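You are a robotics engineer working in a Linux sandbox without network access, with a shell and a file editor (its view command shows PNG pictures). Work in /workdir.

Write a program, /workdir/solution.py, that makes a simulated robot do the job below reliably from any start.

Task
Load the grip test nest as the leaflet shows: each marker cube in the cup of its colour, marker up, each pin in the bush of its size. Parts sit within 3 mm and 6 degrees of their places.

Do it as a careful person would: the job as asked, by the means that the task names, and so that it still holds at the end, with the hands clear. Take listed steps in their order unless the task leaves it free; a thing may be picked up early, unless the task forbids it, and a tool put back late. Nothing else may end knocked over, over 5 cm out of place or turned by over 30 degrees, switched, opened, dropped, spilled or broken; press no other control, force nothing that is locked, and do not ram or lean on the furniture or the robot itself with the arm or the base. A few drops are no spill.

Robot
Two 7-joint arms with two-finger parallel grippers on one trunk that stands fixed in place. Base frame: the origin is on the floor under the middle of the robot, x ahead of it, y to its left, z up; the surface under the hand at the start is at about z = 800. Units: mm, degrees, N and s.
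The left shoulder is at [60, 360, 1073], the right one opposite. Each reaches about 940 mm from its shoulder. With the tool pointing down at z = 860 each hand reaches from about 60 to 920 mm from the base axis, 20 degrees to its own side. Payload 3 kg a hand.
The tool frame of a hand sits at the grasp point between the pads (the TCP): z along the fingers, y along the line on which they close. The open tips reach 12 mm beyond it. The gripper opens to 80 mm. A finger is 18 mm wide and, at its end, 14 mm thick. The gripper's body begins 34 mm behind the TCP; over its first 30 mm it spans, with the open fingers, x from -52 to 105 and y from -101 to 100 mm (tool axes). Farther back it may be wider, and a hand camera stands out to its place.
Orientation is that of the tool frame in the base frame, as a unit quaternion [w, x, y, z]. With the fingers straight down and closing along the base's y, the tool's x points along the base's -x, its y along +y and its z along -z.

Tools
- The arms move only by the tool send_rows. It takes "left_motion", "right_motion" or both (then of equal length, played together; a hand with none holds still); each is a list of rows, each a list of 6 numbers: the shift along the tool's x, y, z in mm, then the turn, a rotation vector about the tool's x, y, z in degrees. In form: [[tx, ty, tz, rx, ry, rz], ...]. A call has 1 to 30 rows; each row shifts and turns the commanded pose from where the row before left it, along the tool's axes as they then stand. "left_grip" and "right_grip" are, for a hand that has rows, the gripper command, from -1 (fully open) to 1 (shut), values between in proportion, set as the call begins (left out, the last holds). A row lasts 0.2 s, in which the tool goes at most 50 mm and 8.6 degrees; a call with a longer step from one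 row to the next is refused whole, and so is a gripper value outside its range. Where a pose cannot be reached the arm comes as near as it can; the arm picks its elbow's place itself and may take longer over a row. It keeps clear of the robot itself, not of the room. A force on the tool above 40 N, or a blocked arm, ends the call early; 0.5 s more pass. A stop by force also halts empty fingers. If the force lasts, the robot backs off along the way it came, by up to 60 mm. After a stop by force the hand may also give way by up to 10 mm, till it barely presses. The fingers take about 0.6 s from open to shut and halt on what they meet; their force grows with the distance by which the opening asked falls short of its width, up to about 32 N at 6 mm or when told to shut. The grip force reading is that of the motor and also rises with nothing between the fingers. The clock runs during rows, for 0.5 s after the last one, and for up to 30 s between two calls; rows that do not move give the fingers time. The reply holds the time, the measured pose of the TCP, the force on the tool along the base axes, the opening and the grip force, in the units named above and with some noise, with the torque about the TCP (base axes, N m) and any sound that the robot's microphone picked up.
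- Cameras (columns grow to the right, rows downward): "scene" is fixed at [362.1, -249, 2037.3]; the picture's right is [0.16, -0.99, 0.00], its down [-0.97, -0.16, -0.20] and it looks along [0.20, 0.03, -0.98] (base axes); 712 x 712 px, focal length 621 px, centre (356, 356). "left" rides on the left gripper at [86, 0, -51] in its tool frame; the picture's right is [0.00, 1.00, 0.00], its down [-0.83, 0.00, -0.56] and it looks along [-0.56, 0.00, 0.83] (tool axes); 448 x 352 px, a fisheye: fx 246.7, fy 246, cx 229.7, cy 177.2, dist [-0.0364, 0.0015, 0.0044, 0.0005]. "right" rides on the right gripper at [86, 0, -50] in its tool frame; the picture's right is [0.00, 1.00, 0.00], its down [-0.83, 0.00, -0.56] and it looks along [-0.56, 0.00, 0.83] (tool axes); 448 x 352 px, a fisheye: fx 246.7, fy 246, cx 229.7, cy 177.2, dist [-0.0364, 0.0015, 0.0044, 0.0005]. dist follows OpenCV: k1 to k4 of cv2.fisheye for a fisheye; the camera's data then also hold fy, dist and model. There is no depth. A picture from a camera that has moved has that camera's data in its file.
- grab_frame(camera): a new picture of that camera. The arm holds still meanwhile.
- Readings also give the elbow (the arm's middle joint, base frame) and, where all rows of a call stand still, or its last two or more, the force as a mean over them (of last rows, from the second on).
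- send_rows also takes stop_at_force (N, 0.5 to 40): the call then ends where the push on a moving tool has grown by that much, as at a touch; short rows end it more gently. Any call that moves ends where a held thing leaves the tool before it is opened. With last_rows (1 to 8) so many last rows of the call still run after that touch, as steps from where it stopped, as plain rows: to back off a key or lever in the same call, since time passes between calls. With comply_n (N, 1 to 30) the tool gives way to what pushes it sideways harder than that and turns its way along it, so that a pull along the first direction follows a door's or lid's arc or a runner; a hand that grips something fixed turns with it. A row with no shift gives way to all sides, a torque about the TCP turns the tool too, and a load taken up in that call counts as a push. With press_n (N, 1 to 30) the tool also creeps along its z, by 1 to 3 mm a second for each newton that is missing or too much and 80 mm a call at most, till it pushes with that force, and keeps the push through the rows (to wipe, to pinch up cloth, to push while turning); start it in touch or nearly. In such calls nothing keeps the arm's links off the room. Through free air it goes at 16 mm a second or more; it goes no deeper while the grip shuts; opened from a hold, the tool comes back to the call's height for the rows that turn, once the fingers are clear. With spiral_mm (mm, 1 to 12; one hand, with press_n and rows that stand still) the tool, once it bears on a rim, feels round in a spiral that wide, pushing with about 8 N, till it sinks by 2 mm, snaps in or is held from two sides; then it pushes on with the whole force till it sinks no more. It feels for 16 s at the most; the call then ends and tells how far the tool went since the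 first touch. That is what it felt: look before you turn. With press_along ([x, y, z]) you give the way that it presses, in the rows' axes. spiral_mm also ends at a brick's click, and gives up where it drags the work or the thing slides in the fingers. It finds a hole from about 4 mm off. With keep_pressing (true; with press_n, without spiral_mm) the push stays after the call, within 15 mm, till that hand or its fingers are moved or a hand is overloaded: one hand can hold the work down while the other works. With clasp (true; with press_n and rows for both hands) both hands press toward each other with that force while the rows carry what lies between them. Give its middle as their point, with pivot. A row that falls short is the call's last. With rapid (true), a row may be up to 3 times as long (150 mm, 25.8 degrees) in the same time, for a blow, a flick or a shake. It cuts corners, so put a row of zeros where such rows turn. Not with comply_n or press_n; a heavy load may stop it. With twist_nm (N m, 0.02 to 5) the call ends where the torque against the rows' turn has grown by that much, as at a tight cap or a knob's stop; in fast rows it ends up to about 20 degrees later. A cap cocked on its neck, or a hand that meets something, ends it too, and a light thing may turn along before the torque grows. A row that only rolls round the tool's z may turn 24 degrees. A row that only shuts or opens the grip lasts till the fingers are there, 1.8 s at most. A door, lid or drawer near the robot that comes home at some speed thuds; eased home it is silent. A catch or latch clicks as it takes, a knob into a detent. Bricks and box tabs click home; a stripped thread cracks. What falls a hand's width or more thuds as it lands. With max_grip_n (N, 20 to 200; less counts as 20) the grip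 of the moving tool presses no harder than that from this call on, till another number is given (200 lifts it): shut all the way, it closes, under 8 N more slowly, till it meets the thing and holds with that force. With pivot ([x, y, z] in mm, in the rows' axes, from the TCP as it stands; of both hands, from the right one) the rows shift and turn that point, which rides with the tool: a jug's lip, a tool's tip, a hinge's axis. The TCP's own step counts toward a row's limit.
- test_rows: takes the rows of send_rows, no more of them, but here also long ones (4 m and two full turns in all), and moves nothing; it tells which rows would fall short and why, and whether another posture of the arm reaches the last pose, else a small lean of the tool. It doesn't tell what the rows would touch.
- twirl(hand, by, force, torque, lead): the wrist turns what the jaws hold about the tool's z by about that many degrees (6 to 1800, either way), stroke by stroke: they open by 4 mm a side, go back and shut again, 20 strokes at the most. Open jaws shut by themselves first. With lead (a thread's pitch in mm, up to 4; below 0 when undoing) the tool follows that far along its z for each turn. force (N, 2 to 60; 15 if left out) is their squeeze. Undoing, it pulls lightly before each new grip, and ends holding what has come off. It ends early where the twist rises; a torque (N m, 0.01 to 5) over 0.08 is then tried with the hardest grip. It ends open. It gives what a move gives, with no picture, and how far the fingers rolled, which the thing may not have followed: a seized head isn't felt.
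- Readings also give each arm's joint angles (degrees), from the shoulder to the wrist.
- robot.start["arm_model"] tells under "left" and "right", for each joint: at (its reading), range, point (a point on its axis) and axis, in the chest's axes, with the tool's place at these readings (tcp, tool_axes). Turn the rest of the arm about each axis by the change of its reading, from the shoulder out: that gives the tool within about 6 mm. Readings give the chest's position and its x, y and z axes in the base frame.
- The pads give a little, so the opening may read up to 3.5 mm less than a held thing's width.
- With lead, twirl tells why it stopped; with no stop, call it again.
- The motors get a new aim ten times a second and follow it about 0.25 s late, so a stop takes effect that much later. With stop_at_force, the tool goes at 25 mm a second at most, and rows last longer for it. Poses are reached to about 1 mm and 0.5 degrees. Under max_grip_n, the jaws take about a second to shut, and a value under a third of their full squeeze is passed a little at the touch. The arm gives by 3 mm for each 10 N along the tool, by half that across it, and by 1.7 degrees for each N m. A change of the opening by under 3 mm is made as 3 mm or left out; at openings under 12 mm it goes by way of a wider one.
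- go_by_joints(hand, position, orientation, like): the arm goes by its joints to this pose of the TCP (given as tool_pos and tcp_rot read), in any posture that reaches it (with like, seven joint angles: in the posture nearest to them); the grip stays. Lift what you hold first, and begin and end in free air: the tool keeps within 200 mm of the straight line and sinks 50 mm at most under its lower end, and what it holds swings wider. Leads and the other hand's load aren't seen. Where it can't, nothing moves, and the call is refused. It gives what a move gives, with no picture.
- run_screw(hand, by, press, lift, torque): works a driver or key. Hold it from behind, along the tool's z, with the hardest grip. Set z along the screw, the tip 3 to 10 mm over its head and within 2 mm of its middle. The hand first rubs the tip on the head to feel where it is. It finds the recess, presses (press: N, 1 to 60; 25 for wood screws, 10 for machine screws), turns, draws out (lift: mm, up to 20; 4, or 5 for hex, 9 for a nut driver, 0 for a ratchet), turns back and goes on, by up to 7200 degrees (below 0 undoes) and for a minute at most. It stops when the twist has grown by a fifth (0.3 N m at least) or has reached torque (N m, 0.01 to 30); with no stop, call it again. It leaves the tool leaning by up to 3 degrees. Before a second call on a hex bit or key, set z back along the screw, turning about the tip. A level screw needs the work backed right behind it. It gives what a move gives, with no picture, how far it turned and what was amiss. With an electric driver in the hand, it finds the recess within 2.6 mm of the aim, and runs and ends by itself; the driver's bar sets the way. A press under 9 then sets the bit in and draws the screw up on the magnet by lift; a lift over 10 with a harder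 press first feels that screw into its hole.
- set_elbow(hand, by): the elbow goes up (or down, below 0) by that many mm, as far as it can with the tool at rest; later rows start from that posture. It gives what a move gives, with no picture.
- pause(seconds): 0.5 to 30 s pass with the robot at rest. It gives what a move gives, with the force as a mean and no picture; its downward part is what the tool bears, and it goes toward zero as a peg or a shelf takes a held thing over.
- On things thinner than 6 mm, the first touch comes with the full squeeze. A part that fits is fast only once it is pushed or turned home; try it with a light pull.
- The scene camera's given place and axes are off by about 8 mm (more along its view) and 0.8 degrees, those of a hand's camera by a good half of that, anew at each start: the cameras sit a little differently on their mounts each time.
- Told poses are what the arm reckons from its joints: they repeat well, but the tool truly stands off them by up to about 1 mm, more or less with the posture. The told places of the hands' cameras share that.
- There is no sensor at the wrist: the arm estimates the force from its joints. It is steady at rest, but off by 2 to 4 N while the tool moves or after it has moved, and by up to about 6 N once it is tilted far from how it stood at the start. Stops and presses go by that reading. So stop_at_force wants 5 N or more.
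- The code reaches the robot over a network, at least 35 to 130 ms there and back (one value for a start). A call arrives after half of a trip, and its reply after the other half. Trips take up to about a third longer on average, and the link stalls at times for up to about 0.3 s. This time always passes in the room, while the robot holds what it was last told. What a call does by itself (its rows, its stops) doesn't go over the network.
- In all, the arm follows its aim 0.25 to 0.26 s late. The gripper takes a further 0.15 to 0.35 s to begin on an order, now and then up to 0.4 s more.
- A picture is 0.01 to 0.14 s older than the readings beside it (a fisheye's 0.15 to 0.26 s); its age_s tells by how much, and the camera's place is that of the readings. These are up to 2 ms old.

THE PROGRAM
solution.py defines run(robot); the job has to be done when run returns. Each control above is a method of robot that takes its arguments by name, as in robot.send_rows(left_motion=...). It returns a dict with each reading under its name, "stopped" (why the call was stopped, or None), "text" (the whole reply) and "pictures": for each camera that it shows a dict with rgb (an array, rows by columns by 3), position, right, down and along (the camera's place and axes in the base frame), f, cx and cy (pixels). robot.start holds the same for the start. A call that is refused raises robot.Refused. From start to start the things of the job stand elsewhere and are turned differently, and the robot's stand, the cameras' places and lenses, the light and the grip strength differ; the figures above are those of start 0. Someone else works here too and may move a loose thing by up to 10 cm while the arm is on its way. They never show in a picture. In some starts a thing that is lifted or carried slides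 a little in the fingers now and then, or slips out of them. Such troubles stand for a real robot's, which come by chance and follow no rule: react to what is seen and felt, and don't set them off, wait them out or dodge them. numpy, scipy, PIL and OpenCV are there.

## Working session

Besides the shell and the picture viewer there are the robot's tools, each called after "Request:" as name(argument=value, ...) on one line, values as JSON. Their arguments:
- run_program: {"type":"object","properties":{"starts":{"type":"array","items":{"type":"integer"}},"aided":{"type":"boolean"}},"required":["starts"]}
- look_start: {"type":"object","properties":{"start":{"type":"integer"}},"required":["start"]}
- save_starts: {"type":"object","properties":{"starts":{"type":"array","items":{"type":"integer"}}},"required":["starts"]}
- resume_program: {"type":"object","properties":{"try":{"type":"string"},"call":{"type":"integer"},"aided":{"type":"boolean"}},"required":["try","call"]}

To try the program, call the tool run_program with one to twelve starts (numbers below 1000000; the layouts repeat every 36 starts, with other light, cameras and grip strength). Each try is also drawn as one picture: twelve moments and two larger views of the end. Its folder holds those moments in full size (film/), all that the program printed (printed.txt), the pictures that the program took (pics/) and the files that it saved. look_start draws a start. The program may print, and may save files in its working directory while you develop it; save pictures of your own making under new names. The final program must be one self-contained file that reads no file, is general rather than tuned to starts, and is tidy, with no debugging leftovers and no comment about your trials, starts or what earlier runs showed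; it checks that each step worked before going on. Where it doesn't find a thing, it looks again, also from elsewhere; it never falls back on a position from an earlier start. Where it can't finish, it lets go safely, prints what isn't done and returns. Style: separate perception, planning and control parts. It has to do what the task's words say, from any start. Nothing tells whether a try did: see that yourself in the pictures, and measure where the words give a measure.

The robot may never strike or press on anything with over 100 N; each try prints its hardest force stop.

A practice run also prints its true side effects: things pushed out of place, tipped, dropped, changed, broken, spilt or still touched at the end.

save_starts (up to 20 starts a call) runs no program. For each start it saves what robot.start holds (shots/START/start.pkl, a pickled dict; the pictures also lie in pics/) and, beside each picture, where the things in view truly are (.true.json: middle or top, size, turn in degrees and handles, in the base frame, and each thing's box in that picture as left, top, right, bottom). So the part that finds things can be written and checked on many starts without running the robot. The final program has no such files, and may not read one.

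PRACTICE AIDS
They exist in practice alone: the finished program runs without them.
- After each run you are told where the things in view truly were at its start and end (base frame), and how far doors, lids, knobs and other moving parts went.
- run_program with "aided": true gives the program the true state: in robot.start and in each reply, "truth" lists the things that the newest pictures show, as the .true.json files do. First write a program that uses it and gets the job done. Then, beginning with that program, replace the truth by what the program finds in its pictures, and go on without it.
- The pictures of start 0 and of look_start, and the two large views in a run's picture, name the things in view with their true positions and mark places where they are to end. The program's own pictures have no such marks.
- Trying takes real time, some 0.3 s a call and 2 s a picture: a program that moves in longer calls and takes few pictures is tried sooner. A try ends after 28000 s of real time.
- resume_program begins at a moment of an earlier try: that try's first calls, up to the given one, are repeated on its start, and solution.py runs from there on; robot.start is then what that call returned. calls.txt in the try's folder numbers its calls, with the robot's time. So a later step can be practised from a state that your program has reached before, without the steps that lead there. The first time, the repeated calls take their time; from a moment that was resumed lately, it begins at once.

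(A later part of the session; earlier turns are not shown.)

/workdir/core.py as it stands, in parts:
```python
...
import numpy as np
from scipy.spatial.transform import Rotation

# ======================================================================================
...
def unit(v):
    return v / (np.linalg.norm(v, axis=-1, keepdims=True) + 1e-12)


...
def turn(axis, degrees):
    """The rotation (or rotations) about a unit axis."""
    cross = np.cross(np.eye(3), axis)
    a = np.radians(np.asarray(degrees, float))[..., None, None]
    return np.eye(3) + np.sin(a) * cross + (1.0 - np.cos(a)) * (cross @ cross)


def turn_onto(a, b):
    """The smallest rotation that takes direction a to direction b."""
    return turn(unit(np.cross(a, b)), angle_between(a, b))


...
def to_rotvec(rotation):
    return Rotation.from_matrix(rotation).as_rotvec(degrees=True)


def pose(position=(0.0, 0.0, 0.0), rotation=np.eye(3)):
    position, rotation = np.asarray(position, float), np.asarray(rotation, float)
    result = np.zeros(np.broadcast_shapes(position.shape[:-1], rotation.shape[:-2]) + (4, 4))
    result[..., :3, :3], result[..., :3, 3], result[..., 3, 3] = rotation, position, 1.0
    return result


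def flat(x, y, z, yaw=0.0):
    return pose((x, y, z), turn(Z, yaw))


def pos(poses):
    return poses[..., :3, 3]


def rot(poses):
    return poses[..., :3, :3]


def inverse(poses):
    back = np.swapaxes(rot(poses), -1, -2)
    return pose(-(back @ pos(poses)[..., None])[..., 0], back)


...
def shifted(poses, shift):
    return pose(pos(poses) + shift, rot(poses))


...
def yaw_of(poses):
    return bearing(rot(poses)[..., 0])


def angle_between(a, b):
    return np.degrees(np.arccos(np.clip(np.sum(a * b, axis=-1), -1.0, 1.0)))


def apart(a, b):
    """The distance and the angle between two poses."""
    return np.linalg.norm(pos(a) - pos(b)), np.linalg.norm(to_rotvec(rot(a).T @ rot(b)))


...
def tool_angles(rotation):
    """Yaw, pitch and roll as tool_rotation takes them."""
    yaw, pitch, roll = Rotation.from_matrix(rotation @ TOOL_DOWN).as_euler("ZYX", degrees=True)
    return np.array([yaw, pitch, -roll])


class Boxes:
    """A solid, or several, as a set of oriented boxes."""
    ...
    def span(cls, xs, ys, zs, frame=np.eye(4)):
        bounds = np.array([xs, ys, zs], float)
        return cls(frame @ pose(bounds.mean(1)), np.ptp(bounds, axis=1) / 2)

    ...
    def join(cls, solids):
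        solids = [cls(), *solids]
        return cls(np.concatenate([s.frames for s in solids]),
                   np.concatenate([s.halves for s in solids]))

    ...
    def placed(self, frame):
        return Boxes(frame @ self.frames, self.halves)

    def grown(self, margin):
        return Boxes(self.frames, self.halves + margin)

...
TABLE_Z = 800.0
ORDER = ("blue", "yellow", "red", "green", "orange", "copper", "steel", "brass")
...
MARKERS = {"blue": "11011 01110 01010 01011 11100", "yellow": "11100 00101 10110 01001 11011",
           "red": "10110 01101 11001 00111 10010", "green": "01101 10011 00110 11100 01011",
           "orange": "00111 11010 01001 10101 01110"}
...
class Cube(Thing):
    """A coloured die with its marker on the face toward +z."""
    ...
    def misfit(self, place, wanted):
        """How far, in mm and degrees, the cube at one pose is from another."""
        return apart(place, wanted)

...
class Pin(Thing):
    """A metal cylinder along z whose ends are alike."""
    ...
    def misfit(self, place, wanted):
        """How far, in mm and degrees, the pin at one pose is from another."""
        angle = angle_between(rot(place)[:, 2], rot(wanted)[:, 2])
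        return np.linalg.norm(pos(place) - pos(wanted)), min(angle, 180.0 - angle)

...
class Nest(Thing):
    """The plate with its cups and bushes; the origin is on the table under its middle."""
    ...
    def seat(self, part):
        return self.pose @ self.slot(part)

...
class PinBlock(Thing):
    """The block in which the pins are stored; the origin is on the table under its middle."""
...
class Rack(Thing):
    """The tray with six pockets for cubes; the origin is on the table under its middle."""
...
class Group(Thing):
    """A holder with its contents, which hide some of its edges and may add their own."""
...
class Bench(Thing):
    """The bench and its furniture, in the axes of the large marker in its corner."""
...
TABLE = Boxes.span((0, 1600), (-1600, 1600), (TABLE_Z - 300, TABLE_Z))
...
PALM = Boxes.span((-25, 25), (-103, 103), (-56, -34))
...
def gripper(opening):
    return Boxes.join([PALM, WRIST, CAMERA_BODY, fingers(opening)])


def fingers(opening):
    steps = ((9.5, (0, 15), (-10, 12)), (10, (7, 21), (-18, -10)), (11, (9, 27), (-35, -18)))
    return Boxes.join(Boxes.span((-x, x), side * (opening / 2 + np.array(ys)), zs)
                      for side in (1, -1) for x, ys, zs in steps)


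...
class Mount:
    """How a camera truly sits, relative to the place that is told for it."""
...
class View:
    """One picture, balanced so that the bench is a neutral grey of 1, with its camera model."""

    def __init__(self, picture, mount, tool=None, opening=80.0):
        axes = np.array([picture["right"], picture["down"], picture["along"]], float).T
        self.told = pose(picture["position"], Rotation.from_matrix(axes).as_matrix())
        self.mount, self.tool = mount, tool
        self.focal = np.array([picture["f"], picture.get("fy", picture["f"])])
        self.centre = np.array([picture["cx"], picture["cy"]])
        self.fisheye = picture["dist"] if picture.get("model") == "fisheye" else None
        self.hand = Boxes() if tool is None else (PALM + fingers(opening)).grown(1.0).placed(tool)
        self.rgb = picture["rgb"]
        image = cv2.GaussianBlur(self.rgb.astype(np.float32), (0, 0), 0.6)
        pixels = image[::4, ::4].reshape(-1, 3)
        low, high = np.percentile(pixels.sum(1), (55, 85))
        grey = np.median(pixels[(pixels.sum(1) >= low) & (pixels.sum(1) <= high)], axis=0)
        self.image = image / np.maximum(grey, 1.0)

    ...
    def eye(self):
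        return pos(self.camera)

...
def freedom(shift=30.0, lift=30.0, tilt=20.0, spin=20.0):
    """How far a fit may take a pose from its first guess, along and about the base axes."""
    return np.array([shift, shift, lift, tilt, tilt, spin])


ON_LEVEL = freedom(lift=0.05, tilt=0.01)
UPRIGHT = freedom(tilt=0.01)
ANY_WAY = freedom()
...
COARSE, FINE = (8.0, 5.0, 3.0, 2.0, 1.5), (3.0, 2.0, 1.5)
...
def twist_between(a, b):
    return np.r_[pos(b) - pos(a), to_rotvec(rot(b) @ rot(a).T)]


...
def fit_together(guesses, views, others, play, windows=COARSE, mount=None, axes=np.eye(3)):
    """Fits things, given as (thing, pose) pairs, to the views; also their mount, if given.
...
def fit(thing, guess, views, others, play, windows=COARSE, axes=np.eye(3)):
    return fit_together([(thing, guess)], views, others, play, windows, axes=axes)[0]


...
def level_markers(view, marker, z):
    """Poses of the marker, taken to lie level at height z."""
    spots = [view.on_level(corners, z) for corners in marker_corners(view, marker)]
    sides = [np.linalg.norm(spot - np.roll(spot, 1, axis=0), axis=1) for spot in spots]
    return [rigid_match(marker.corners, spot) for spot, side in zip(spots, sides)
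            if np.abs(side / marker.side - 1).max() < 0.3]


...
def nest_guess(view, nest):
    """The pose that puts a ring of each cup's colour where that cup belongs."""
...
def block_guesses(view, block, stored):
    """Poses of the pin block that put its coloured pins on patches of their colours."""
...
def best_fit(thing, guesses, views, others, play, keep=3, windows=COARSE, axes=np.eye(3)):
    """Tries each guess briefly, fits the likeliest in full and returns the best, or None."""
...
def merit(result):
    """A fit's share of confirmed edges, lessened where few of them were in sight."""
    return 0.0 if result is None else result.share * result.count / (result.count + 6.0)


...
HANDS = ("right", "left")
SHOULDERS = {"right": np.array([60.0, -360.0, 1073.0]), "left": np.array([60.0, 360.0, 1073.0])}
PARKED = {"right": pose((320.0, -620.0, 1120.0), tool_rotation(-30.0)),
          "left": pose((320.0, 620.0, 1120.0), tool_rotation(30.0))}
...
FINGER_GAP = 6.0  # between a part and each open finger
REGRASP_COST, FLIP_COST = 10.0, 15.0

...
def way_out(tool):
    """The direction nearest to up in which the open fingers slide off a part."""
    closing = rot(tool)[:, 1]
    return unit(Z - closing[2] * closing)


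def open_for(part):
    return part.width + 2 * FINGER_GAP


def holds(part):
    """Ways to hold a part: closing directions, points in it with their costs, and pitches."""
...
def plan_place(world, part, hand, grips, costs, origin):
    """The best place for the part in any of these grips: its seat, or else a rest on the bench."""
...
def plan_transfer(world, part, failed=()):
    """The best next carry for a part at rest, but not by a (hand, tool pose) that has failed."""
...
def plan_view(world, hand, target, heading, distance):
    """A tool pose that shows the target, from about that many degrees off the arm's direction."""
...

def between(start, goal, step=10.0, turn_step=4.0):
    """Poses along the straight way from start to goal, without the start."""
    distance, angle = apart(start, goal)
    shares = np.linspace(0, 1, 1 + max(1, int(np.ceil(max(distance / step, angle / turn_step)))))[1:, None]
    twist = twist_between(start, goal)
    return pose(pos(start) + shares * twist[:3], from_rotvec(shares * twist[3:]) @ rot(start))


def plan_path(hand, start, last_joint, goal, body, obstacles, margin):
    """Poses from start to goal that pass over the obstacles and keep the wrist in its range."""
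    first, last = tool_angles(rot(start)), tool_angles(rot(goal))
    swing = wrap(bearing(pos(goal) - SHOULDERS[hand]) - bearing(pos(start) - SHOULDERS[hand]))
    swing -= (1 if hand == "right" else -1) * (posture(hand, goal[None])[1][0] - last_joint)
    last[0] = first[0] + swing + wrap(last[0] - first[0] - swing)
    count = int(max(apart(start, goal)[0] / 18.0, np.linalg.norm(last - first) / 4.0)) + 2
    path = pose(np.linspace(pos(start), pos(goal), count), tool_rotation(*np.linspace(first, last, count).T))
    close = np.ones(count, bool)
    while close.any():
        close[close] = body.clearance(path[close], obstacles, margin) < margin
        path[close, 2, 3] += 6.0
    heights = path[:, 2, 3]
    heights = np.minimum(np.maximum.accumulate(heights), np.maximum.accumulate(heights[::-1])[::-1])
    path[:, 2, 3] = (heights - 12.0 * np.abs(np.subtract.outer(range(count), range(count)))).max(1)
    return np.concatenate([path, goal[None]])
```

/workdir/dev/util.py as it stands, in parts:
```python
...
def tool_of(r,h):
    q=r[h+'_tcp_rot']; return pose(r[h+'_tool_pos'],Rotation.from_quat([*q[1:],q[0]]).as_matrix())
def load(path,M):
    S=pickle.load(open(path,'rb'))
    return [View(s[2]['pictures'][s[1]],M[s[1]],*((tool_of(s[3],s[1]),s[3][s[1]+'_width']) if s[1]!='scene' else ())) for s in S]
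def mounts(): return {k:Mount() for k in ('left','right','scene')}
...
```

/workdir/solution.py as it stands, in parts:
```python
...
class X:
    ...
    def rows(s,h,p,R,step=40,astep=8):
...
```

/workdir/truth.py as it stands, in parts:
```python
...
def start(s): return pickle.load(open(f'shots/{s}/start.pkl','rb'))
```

```bash
cd /workdir && cat > src/e_world.py <<'E'
# ---- What is known about the bench ----

CLEAR_FIT, FAIR_FIT, FAINT_FIT = 0.72, 0.5, 0.38  # merits
TOLERANCE = (3.0, 6.0)


def within(misfit, limits):
    return misfit[0] <= limits[0] and misfit[1] <= limits[1]


class World:
    """The things on the bench, kept up to date from pictures."""

    def __init__(self):
        self.bench, self.nest, self.rack, self.block = Bench(), Nest(), Rack(), PinBlock()
        self.parts = [Cube(name) if name in MARKERS else Pin(name) for name in ORDER]
        self.things = [self.bench, self.nest, self.rack, self.block, *self.parts]
        for part in self.parts:
            part.holder = self.rack if part.name in Rack.POCKETS else self.block if isinstance(part, Pin) else None

    def contents(self, holder):
        return [part for part in self.parts if part.holder is holder]

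    def solids(self, *without):
        return Boxes.join(thing.solid.placed(thing.pose) for thing in self.things
                          if thing.pose is not None and thing not in without)

    def obstacles(self, *without):
        return TABLE + self.solids(*without)

    def stowed(self, holder):
        """The holder's contents, each with its pose in the holder's axes."""
        return [(part, holder.slot(part) if part.pose is None or holder.pose is None
                 else inverse(holder.pose) @ part.pose) for part in self.contents(holder)]

    def put(self, thing, place):
        """Notes a thing's pose; what it holds goes with it."""
        for part, slot in self.stowed(thing):
            part.pose = place @ slot
        thing.pose = place

    def set_holder(self, part, holder):
        part.holder = holder
        self.nest.filled = {seated.name for seated in self.contents(self.nest)}

    def forget(self, part):
        part.pose = None
        self.set_holder(part, None)

    def guesses(self, thing, view):
        """Rough poses of a thing from one whole picture."""
        if thing is self.bench:
            return level_markers(view, thing.marker, TABLE_Z)
        if thing is self.block:
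            return block_guesses(view, thing, self.contents(thing))
        if thing in (self.nest, self.rack):
            found = [nest_guess(view, thing)] if thing is self.nest else []
            for part, slot in self.stowed(thing):
                if isinstance(part, Cube):
                    top = slot @ pose(part.HALF * Z)
                    found += [marker @ inverse(top)
                              for marker in level_markers(view, part.marker, TABLE_Z + pos(top)[2])]
            return found
        if isinstance(thing, Cube):
            centre = TABLE_Z + thing.HALF if thing.pose is None else pos(thing.pose)[2]
            return [shifted(marker, -thing.HALF * Z)
                    for marker in level_markers(view, thing.marker, centre + thing.HALF)]
        return []

    def sighting(self, thing, views, play=TRACK):
        """The best fit of a thing, near its last pose or else anywhere; None if there is none."""
        contents = self.stowed(thing)
        model = Group(thing, contents, with_edges=thing is self.block) if contents else thing
        best = None
        if thing.pose is not None:
            others = self.solids(thing, *self.contents(thing))
            tries = (fit(model, thing.pose, views, others, play, windows) for windows in (FINE, COARSE))
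            best = max(tries, key=merit)
        if merit(best) < CLEAR_FIT:
            guesses = [guess for view in views for guess in self.guesses(thing, view)]
            fresh = best_fit(model, guesses, views, Boxes(), np.maximum(play, ON_LEVEL))
            if merit(fresh) > max(merit(best) + 0.05, FAIR_FIT):
                best = fresh
        return best if merit(best) > FAINT_FIT else None

    def see(self, thing, views, play=TRACK):
        """Brings a thing up to date, its holder first; False if the views don't show it."""
        if thing.holder:
            self.see(thing.holder, views, play)
        found = self.sighting(thing, views, play)
        if found is None:
            return False
        self.put(thing, found.pose)
        holder = thing.holder
        if holder and holder.pose is not None and thing.misfit(thing.pose, holder.pose @ holder.slot(thing))[0] > 8:
            self.set_holder(thing, None)
        return True

    def glance(self, view):
        """From a distant view, notes the things that are new or have clearly moved."""
        for thing in self.things:
            if thing.holder is None and (thing.pose is None or thing in (self.nest, self.rack, self.block)):
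                found = self.sighting(thing, [view], ON_LEVEL)
                if found and (thing.pose is None or not within(apart(found.pose, thing.pose), (6.0, 3.0))):
                    self.put(thing, found.pose)

    def is_seated(self, part):
        return part.pose is not None and within(part.misfit(part.pose, self.nest.seat(part)), TOLERANCE)

    def calibrate_hand(self, things, views):
        """Finds how a hand's camera sits from several views of these things, which stand level."""
        mount, lead = views[0].mount, things[0]
        sightings = [self.sighting(lead, [view], UPRIGHT) for view in views]
        if None in sightings:
            return False
        # Each view has the thing off its true place by the same shift in the camera's axes.
        terms = np.concatenate([np.c_[X, Y, -rot(view.camera)] for view in views])
        seen = np.concatenate([pos(found.pose) - pos(lead.pose)[2] * Z for found in sightings])
        solution = np.linalg.lstsq(terms, seen, rcond=None)[0]
        if np.abs(terms @ solution - seen).max() > 5.0:
            return False
        mount.offset = mount.offset @ pose(solution[2:])
        self.put(lead, flat(*solution[:2], pos(lead.pose)[2], yaw_of(sightings[0].pose)))
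        things = [lead, *(thing for thing in things[1:] if self.see(thing, views, ON_LEVEL))]
        results = fit_together([(thing, thing.pose) for thing in things], views, self.solids(*things),
                               freedom(lift=0.3, tilt=0.05), (3.0, *FINE), mount)
        for thing, result in zip(things, results):
            self.put(thing, result.pose)
        return merit(results[0]) > FAIR_FIT

    def calibrate_scene(self, view, known):
        """Finds how the fixed camera sits from things that the hands' cameras have measured."""
        found = self.sighting(known[0], [view], ON_LEVEL)
        if found:
            view.mount.offset = view.mount.offset @ pose((pos(known[0].pose) - pos(found.pose)) @ rot(view.camera))
            fit_together([(thing, thing.pose) for thing in known], [view], Boxes(),
                         freedom(0.3, 0.3, 0.01, 0.05), COARSE[1:], view.mount)


HELD = np.array([1.0, 1.0, 1.0, 0.4, 1.0, 0.4])  # play along and about the tool's axes
SLID = np.array([15.0, 1.0, 15.0, 0.4, 25.0, 0.4])


def clamped(part, grip):
    """A part's pose in the tool's axes once the pads have centred and squared it."""
    axes = rot(grip).T
    if isinstance(part, Cube):
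        normal = axes[np.abs(axes[:, 1]).argmax()]
        squaring = turn_onto(normal, np.sign(normal[1]) * Y)
    else:
        squaring = turn_onto(axes[2], unit(axes[2] * (1, 0, 1)))
    return pose(pos(grip) * (1, 0, 1), squaring @ rot(grip))


def see_held(part, grip, view):
    """The part's pose in the tool's axes, also where it has slid or swung between the pads."""
    axes = rot(view.tool)
    steady = fit(part, view.tool @ grip, [view], Boxes(), HELD, FINE, axes)
    down = unit(-axes[2] * (1, 0, 1))
    moves = [pose(slide * down + sideways * np.cross(down, Y), turn(Y, swing))
             for slide in (-5, 0, 5, 10) for sideways, swing in ((0, 0), (-4, 0), (4, 0), (0, -12), (0, 12))]
    slid = best_fit(part, [view.tool @ move @ grip for move in moves], [view], Boxes(), SLID, axes=axes)
    best = slid if merit(slid) > max(merit(steady) + 0.08, FAIR_FIT) else steady
    return inverse(view.tool) @ best.pose if merit(best) > FAINT_FIT else grip


E
sed -i 's/^UPRIGHT = freedom(tilt=0.01)$/UPRIGHT = freedom(tilt=0.01)\nTRACK = freedom(lift=1.0, tilt=0.2)/' src/c_view.py
python3 - <<'E'
p='/workdir/src/f_plan.py'; s=open(p).read()
a=s.index('def between(start'); b=s.index('def plan_path(')
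s=s[:a]+s[b:]
s=s.replace('''    """Poses from start to goal that pass over the obstacles and keep the wrist in its range."""
''','''    """Poses from start to goal, or to above it, that clear the obstacles and suit the wrist."""
''')
s=s.replace('''    return np.concatenate([path, goal[None]])
''','''    return path


def keep_out(world, carrying):
    """Room in which a thing may stand by now, if someone has moved it since the last look."""
    if not carrying:
        return TABLE.placed(pose(LOOSE_HEIGHT * Z))
    x, y, _ = np.add(Nest.PLATE, 90.0)
    return Boxes.span((-x, x), (-y, y), (0, LOOSE_HEIGHT if world.nest.filled else 54.0), world.nest.pose)


def rows_along(poses, step, turn_step=7.5):
    """Rows for send_rows that follow the poses, speeding up and slowing down at the ends."""
    turns = Rotation.from_matrix(rot(poses))
    spans = np.maximum(np.linalg.norm(np.diff(pos(poses), axis=0), axis=1) / step,
                       np.degrees((turns[:-1].inv() * turns[1:]).magnitude()) / turn_step)
    marks = np.r_[0.0, np.cumsum(spans + 1e-6)]
    count = int(marks[-1] + 2.7)
    paces = np.minimum(np.minimum(np.arange(count), np.arange(count)[::-1]) / 3 + 0.45, 1.0)
    stops = np.minimum(np.r_[0.0, np.cumsum(paces)] / paces.sum() * marks[-1], marks[-1])
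    track = pose(np.transpose([np.interp(stops, marks, axis) for axis in pos(poses).T]),
                 Slerp(marks, turns)(stops).as_matrix())
    steps = inverse(track[:-1]) @ track[1:]
    return np.c_[pos(steps), to_rotvec(rot(steps))].tolist()
''')
s=s.replace("REGRASP_COST, FLIP_COST","LOOSE_HEIGHT = 80.0  # of the tallest thing that is loose on the bench\nREGRASP_COST, FLIP_COST")
open(p,'w').write(s)
p='/workdir/src/a_geometry.py'; s=open(p).read()
s=s.replace("import Rotation\n","import Rotation, Slerp\n"); open(p,'w').write(s)
E
cat > src/g_control.py <<'E'
# ======================================================================================
# Control
# ======================================================================================

STILL = [[0.0] * 6]
ROWS_PER_CALL = 30
TOUCH_FORCE = 7.0
ATTEMPTS = 12  # carries and setbacks for one part


class Setback(Exception):
    """A step did not work, but the job can go on from a fresh look."""


class Slipped(Setback):
    """The part has left the fingers."""


class Arm:
    """One arm with its gripper and camera, and the part that it holds."""

    def __init__(self, robot, hand):
        self.robot, self.hand, self.mount = robot, hand, Mount()
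        self.part = self.grip = None
        self.note(robot.start)
        self.tool_from_camera = inverse(View(robot.start["pictures"][hand], self.mount).told) @ self.tool

    def note(self, reply):
        w, x, y, z = reply[f"{self.hand}_tcp_rot"]
        self.tool = pose(reply[f"{self.hand}_tool_pos"], Rotation.from_quat((x, y, z, w)).as_matrix())
        self.opening = reply[f"{self.hand}_width"]
        self.last_joint = reply[f"{self.hand}_joint angles"][-1]

    def look(self):
        picture = self.robot.grab_frame(camera=self.hand)["pictures"][self.hand]
        return View(picture, self.mount, self.tool_from_camera, self.opening)

    def send(self, rows, opening=None, **options):
        """Plays the rows and returns why they were stopped, if they were."""
        if opening is not None:
            options[f"{self.hand}_grip"] = 1.0 - opening / 40.0
        for first in range(0, len(rows), ROWS_PER_CALL):
            reply = self.robot.send_rows(**{f"{self.hand}_motion": rows[first:first + ROWS_PER_CALL]}, **options)
            self.note(reply)
            if self.part and (self.opening < self.part.width - 4.5 or "left the tool" in str(reply["stopped"])):
                self.part = self.grip = None
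                raise Slipped("it slipped out of the fingers")
            if reply["stopped"]:
                return reply["stopped"]
        return None

    def follow(self, poses, step, opening=None):
        """Goes through the poses in free air."""
        stopped = self.send(rows_along(np.array([self.tool, *poses]), step) + STILL, opening)
        if stopped or not within(apart(self.tool, poses[-1]), (8.0, 4.0)):
            raise Setback(stopped or f"the {self.hand} arm fell short of its aim")

    def travel(self, goal, world, opening=None):
        """Goes over everything on the bench to the goal, or to as low above it as is safe."""
        body, obstacles = gripper(max(self.opening, opening or 0.0)), world.obstacles()
        if self.part:
            body += self.part.solid.placed(self.grip)
        path = plan_path(self.hand, self.tool, self.last_joint, goal, body,
                         obstacles + keep_out(world, self.part), 16.0 if self.part else 24.0)
        trial = rows_along(np.array([self.tool, *path]), 120.0, 25.0)[:ROWS_PER_CALL]
        if "fall short" in self.robot.test_rows(**{f"{self.hand}_motion": trial})["text"]:
            raise Setback(f"the way is out of the {self.hand} arm's reach")
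        self.follow(path, 30.0 if self.part else 45.0, opening)

    def settle(self, goal):
        """Goes straight to a near goal, closely."""
        for _ in range(2):
            if not within(apart(self.tool, goal), (0.25, 0.25)):
                self.follow([goal], 20.0)

    def feel_toward(self, goal):
        """Goes slowly toward the goal till it touches; returns how far above the goal it ends."""
        self.send(rows_along(np.array([self.tool, goal]), 3.5), stop_at_force=TOUCH_FORCE)
        return pos(self.tool)[2] - pos(goal)[2]

    def feel_for_hole(self):
        self.send(STILL * 3, press_n=10.0, spiral_mm=3.0, press_along=(-rot(self.tool)[2]).tolist())

    def rise(self, height):
        self.follow([shifted(self.tool, height * way_out(self.tool))], 18.0)

    def take(self, part, grasp):
        """Lowers the open fingers round the part and grips it."""
        self.settle(shifted(grasp, 28.0 * way_out(grasp)))
        if self.feel_toward(grasp) > 3.0:
            raise Setback("the fingers met something on the way down")
        grip = clamped(part, inverse(self.tool) @ part.pose)
        self.send(STILL * 6, opening=0.0)
        if abs(self.opening - part.width + 1.0) > 3.0:
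            self.release(part)
            raise Setback("the fingers did not close on it squarely")
        self.part, self.grip = part, grip

    def release(self, part):
        self.part = self.grip = None
        self.send(STILL * 4, opening=open_for(part))


class Job:
    """Surveys the bench, loads the parts one by one and checks the result."""

    def __init__(self, robot):
        self.robot, self.world, self.scene_mount = robot, World(), Mount()
        self.arms = {hand: Arm(robot, hand) for hand in HANDS}
        self.failed_grasps = []
        self.earlier_overview = None

    # ---- Looking ----

    def park(self, arm):
        if not arm.part and apart(arm.tool, PARKED[arm.hand])[0] > 20.0:
            arm.travel(PARKED[arm.hand], self.world)

    def make_way_for(self, hand):
        for arm in self.arms.values():
            if arm.hand != hand:
                self.park(arm)
        return self.arms[hand]

    def overview(self):
        """A picture of the whole bench with the arms out of the way."""
        for arm in self.arms.values():
            self.park(arm)
        view = View(self.robot.grab_frame(camera="scene")["pictures"]["scene"], self.scene_mount)
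        self.world.glance(view)
        return view

    def look_round(self, target, headings=(-50, 0, 50), distance=230.0, hand=None):
        """Views of a point from several sides, by the given hand or the nearer one."""
        hand = hand or min(HANDS, key=lambda side: np.linalg.norm(target - SHOULDERS[side]))
        arm, views = self.make_way_for(hand), []
        for heading in headings:
            vantage = plan_view(self.world, hand, target, heading, distance)
            if vantage is not None:
                arm.travel(vantage, self.world)
                views.append(arm.look())
        return views

    def survey(self):
        world = self.world
        overview = self.overview()
        racked = world.contents(world.rack)
        for hand, things in (("right", [world.nest]), ("left", racked)):
            for _ in range(3):
                middle = np.mean([pos(thing.pose) for thing in things], axis=0)
                if world.calibrate_hand(things, self.look_round(middle, distance=260.0, hand=hand)):
                    break
                overview = self.overview()
        world.calibrate_scene(overview, [world.nest, *racked])
        for thing in (world.bench, world.rack, world.block, world.parts[0]):
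            world.see(thing, [overview], ON_LEVEL)

    def find(self, thing):
        raise Setback("it was not found")

    # ---- Loading ----

    def fetch(self, part):
        """Picks the part up, after a look from just above it; returns the arm that holds it."""
        for _ in range(4):
            if part.pose is None:
                self.find(part)
            plan = plan_transfer(self.world, part, self.failed_grasps)
            if plan is None:
                raise Setback("no hand can take it where it is")
            arm, expected = self.make_way_for(plan.hand), part.pose
            grasp = expected @ inverse(plan.grip)
            self.failed_grasps.append((plan.hand, grasp))
            arm.travel(shifted(grasp, 70.0 * way_out(grasp)), self.world, open_for(part))
            self.failed_grasps.pop()
            if not self.world.see(part, [arm.look()]):
                self.world.forget(part)
            elif within(part.misfit(part.pose, expected), (6.0, 6.0)):
                arm.take(part, part.pose @ inverse(plan.grip))
                self.world.forget(part)
                arm.rise(36.0)
                return arm
        raise Setback("it does not stay in one place")

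    def aim(self, arm, plan, nest_at_planning):
        """Looks at the held part and the nest; returns the tool pose that puts the part in place."""
        view, world = arm.look(), self.world
        arm.grip = see_held(arm.part, arm.grip, view)
        target = plan.target
        if plan.seated:
            view.hand += arm.part.solid.grown(1.0).placed(view.tool @ arm.grip)
            if not world.see(world.nest, [view]):
                self.find(world.nest)
            target = world.nest.pose @ inverse(nest_at_planning) @ target
        return target @ inverse(arm.grip)

    def deliver(self, arm):
        """Puts the held part into its seat or, where a new grip is needed, on the bench."""
        world, part = self.world, arm.part
        for _ in range(4):
            plan = plan_place(world, part, arm.hand, arm.grip[None], np.zeros(1), pos(arm.tool))
            if plan is None:
                raise Setback("there is no place for it")
            depth, nest = world.nest.depth(part) * plan.seated, world.nest.pose
            planned = plan.target @ inverse(arm.grip)
            arm.travel(shifted(planned, (depth + 20.0) * Z), world)
            goal = self.aim(arm, plan, nest)
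            if within(apart(goal, planned), (10.0, 6.0)):
                break
        else:
            raise Setback("its place does not stay put")
        if plan.seated:
            arm.settle(shifted(goal, (depth + 8.0) * Z))
            goal = self.aim(arm, plan, nest)
        arm.settle(shifted(goal, (depth + 6.0) * Z))
        arm.feel_toward(shifted(goal, -5.0 * Z))
        slack = max(depth / 2, 5.0)
        if plan.seated and isinstance(part, Pin) and pos(arm.tool)[2] - pos(goal)[2] > slack:
            arm.feel_for_hole()
        if pos(arm.tool)[2] - pos(goal)[2] > slack:
            raise Setback("it did not go all the way down")
        part.pose = goal @ arm.grip
        arm.release(part)
        arm.rise(65.0)
        world.set_holder(part, world.nest if plan.seated else None)
        if plan.seated:
            self.check(part, [arm.look()])

    def check(self, part, views):
        """Takes the part for loaded only if the views show it in its seat."""
        if not (self.world.see(part, views, SEATED) and self.world.is_seated(part)):
            self.world.forget(part)

    def load(self, part):
        self.failed_grasps = []
        self.earlier_overview = self.overview()
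        for _ in range(ATTEMPTS):
            try:
                holding = [arm for arm in self.arms.values() if arm.part]
                self.deliver(holding[0] if holding else self.fetch(part))
            except Setback as setback:
                print(f"{part.name}: {setback}")
                if "not found" in str(setback):
                    return
            if part.holder is self.world.nest:
                return

    def run(self):
        self.survey()
        for part in self.world.parts:
            self.load(part)
        views = self.look_round(pos(self.world.nest.pose) + 40.0 * Z, (-40, 40), hand="right")
        for part in self.world.contents(self.world.nest):
            self.check(part, views)
        for arm in self.arms.values():
            self.park(arm)
        print("not done:", [part.name for part in self.world.parts if part.holder is not self.world.nest])


def run(robot):
    Job(robot).run()
E
python3 - <<'E'
p='/workdir/src/c_view.py'; s=open(p).read()
s=s.replace("def __init__(self, picture, mount, tool=None, opening=80.0):","def __init__(self, picture, mount, tool_from_camera=None, opening=80.0):")
s=s.replace("        self.mount, self.tool = mount, tool\n","        self.mount, self.tool, self.hand = mount, None, Boxes()\n        if tool_from_camera is not None:\n            self.tool = self.told @ tool_from_camera\n            self.hand = (PALM + fingers(opening)).grown(1.0).placed(self.tool)\n")
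s=s.replace("        self.hand = Boxes() if tool is None else (PALM + fingers(opening)).grown(1.0).placed(tool)\n","")
s=s.replace("TRACK = freedom(lift=1.0, tilt=0.2)","TRACK = freedom(lift=1.0, tilt=0.2)\nSEATED = freedom(lift=2.0, tilt=1.0)")
open(p,'w').write(s)
p='/workdir/dev/util.py'; s=open(p).read()
s=s.replace("*((tool_of(s[3],s[1]),s[3]","*((inverse(View(s[2]['pictures'][s[1]],Mount()).told)@tool_of(s[3],s[1]),s[3]")
open(p,'w').write(s)
E
cat > dev/hooks.py <<'E'


# ---------------- development hooks ----------------
import pickle as _pk, time as _time, traceback as _tb, sys as _sys
np.set_printoptions(suppress=True, precision=2, linewidth=170)
_LOG = []
def _log(*a):
    s = ' '.join(str(x) for x in a); _LOG.append(s)
    if _ECHO: print(s)
_ECHO = False
def _d(T): return '%s y%.1f t%.1f' % (pos(T), yaw_of(T), angle_between(rot(T)[:, 2], Z))
class _Rec:
    def __init__(s, robot): s._r = robot; s.start = robot.start; s.Refused = robot.Refused; s.calls = []; s.pics = 0
    def __getattr__(s, name):
        def call(**k):
            try: r = getattr(s._r, name)(**k)
            except s.Refused as e:
                s.calls.append((name, k, str(e))); _log('REFUSED', name, e); raise
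            s.calls.append((name, k, r)); n = len(s.calls)
            if name == 'grab_frame': _log('#%d' % n, 'pic', k['camera'])
            elif name == 'test_rows':
                if 'short' in r['text']: _log('#%d' % n, 'test', r['text'][:400])
            else:
                h = 'left' if 'left_motion' in k or k.get('hand') == 'left' else 'right'; q = r[h + '_tcp_rot']
                _log('#%d' % n, '%.0fs' % r['clock'], h[0], len(k.get(h + '_motion', [])), r[h + '_tool_pos'], tool_angles(Rotation.from_quat([*q[1:], q[0]]).as_matrix()).round(1), 'w', r[h + '_width'], 'F', r[h + '_ft_force'], 'q', np.round(r[h + '_joint angles']).astype(int), [a for a in k if 'motion' not in a] or '', (r['stopped'] or '')[:60], r['text'][-300:] if 'spiral_mm' in k else '')
            return r
        return call
def _wrap(owner, name, after):
    f = owner[name] if isinstance(owner, dict) else getattr(owner, name)
    def g(*a, **k):
        before = getattr(a[1], 'pose', None) if len(a) > 1 else None
        t = _time.process_time(); r = f(*a, **k); after(r, _time.process_time() - t, before, *a, **k); return r
    if isinstance(owner, dict): owner[name] = g
    else: setattr(owner, name, g)
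def _sight(r, t, before, w, thing, views, play=None):
    _log('   sight', thing.name, len(views), 'none' if r is None else '%s m%.2f n%.0f' % (_d(r.pose), merit(r), r.count), '' if r is None or before is None else 'd %s' % twist_between(before, r.pose), '%.1fs' % t)
_wrap(World, 'sighting', _sight)
_wrap(World, 'calibrate_hand', lambda r, t, b, w, things, views: _log('   calib', r, twist_between(np.eye(4), views[0].mount.offset)))
_wrap(World, 'calibrate_scene', lambda r, t, b, w, view, known: _log('   calib scene', twist_between(np.eye(4), view.mount.offset)))
def _held(r, t, b, part, grip, view):
    f = fit(part, view.tool @ r, [view], Boxes(), HELD * 0.001, (1.5,), rot(view.tool))
    _log('   held', part.name, pos(r), 'd', twist_between(grip, r), 'm%.2f n%.0f' % (merit(f), f.count), '%.1fs' % t)
_wrap(globals(), 'see_held', _held)
_wrap(globals(), 'plan_transfer', lambda r, t, b, w, part, *a: _log('PLAN', part.name, 'none' if r is None else '%s seat=%s cost %.1f' % (r.hand, r.seated, r.cost), '%.1fs' % t))
_wrap(Job, 'check', lambda r, t, b, j, part, views: _log('   CHECK', part.name, 'lost' if part.pose is None else np.array(part.misfit(part.pose, j.world.nest.seat(part)))))
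_init = Setback.__init__
def _sb(s, *a): _init(s, *a); _log('SETBACK', *a)
Setback.__init__ = _sb
_run = run
def run(robot):
    rec = _Rec(robot)
    try: _run(rec)
    except Exception: _log(_tb.format_exc()); print(_tb.format_exc()[-1500:])
    finally:
        if not _ECHO:
            open('log.txt', 'w').write('\n'.join(_LOG) + '\n'); _pk.dump((rec.start, rec.calls), open('rec.pkl', 'wb'))
E
cat > build.sh <<'E'
#!/bin/bash
cd /workdir; cat src/[a-z]_*.py > core.py
if [ "$1" = dev ]; then cat core.py dev/hooks.py $2 > solution.py; fi
if [ "$1" = final ]; then cp core.py solution.py; fi
E
./build.sh dev; python3 - <<'E'
import sys; sys.path.insert(0,'dev')
from util import *
for U in (0.01,0.5,1,2.3,2.29,3.29,10,10.29):
    r=np.array(rows_along(np.array([pose(),pose((45*U,0,0))]),45)); print(U,r[:,0])
E
```

```text
0.01 [0.23 0.23]
0.5 [ 6.01 10.47  6.01]
1 [12.03 20.94 12.03]
2.3 [13.44 23.39 29.86 23.39 13.44]
2.29 [18.8  32.73 32.73 18.8 ]
3.29 [19.22 33.45 42.71 33.45 19.22]
10 [19.35 33.68 42.99 42.99 42.99 42.99 42.99 42.99 42.99 42.99 33.68 19.35]
10.29 [19.91 34.66 44.24 44.24 44.24 44.24 44.24 44.24 44.24 44.24 34.66 19.91]
```

Request:
run_program(starts=[0])

```text
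start 0: the program ran to its end; ended at 429 s after 277 calls; force stops 0; side effects: none; picture: runs/006_start0/film.png
truly, at the start (base frame, mm): grip test nest middle [617.0, -294.0, 827.0], turned -102.0 degrees; blue marker cube middle [707.0, -745.0, 819.0], turned -93.0 degrees; green marker cube middle [480.0, 24.0, 827.0], turned -88.0 degrees; orange marker cube middle [546.0, 27.0, 827.0], turned -88.0 degrees; red marker cube middle [478.0, 90.0, 827.0], turned -89.0 degrees; yellow marker cube middle [544.0, 93.0, 827.0], turned -89.0 degrees; copper pin middle [779.0, 248.0, 836.0], turned -118.0 degrees; steel pin middle [799.0, 286.0, 836.0], turned -118.0 degrees; brass pin middle [818.0, 323.0, 836.0], turned -118.0 degrees; chequered calibration board middle [555.0, 285.0, 807.0], turned -86.0 degrees; blank sheet middle [642.0, -278.0, 800.0], its own corners [[493.0, -173.0, 800.0], [493.0, -383.0, 800.0], [790.0, -383.0, 800.0], [790.0, -173.0, 800.0]], 100% lying open; parts scale tare button middle [514.0, 435.0, 819.0], slid to -0.0 (shut 0.0, open 2.0); parts scale middle [600.0, 490.0, 809.0], turned -90.0 degrees; pin block middle [799.0, 286.0, 815.0], turned -118.0 degrees; cube rack middle [513.0, 26.0, 811.0], turned -88.0 degrees; red stop button middle [885.0, 195.0, 870.0], slid to 0.0 (shut 0.0, open 8.0)
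truly, at the end (base frame, mm): grip test nest middle [617.0, -294.0, 827.0], turned -103.0 degrees; blue marker cube middle [591.0, -289.0, 861.0], turned -58.0 degrees; green marker cube middle [546.0, -215.0, 831.0], turned -88.0 degrees; orange marker cube middle [518.0, -334.0, 831.0], turned -133.0 degrees; red marker cube middle [636.0, -362.0, 845.0], turned -103.0 degrees; yellow marker cube middle [664.0, -243.0, 845.0], turned -73.0 degrees; copper pin middle [730.0, -258.0, 838.0], turned 121.0 degrees; steel pin middle [716.0, -317.0, 838.0], turned 132.0 degrees; brass pin middle [703.0, -375.0, 838.0], turned 94.0 degrees; parts scale tare button middle [514.0, 435.0, 819.0], slid to -0.0 (shut 0.0, open 2.0); parts scale middle [600.0, 490.0, 809.0], turned -90.0 degrees
truly, parts that move: parts scale tare button slides from 0 (shut) to 2 (open) mm: -0 at the start, -0 to -0 on the way, -0 at the end; red stop button slides from 0 (shut) to 8 (open) mm: 0 at the start, 0 to 0 on the way, 0 at the end; console power switch turns from -12 (shut) to 12 (open) degrees: 12 at the start, 12 to 12 on the way, 12 at the end; calibrate button slides from 0 (shut) to 3 (open) mm: -0 at the start, -0 to -0 on the way, -0 at the end; scan button slides from 0 (shut) to 3 (open) mm: -0 at the start, -0 to -0 on the way, -0 at the end; clear button slides from 0 (shut) to 3 (open) mm: -0 at the start, -0 to -0 on the way, -0 at the end; camera dial turns from -45 (shut) to 45 (open) degrees: -45 at the start, -45 to -45 on the way, -45 at the end; clamp wheel turns from 0 (shut) to 360 (open) degrees: 350 at the start, 350 to 350 on the way, 350 at the end
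green: it was not found
not done: ['green']
```

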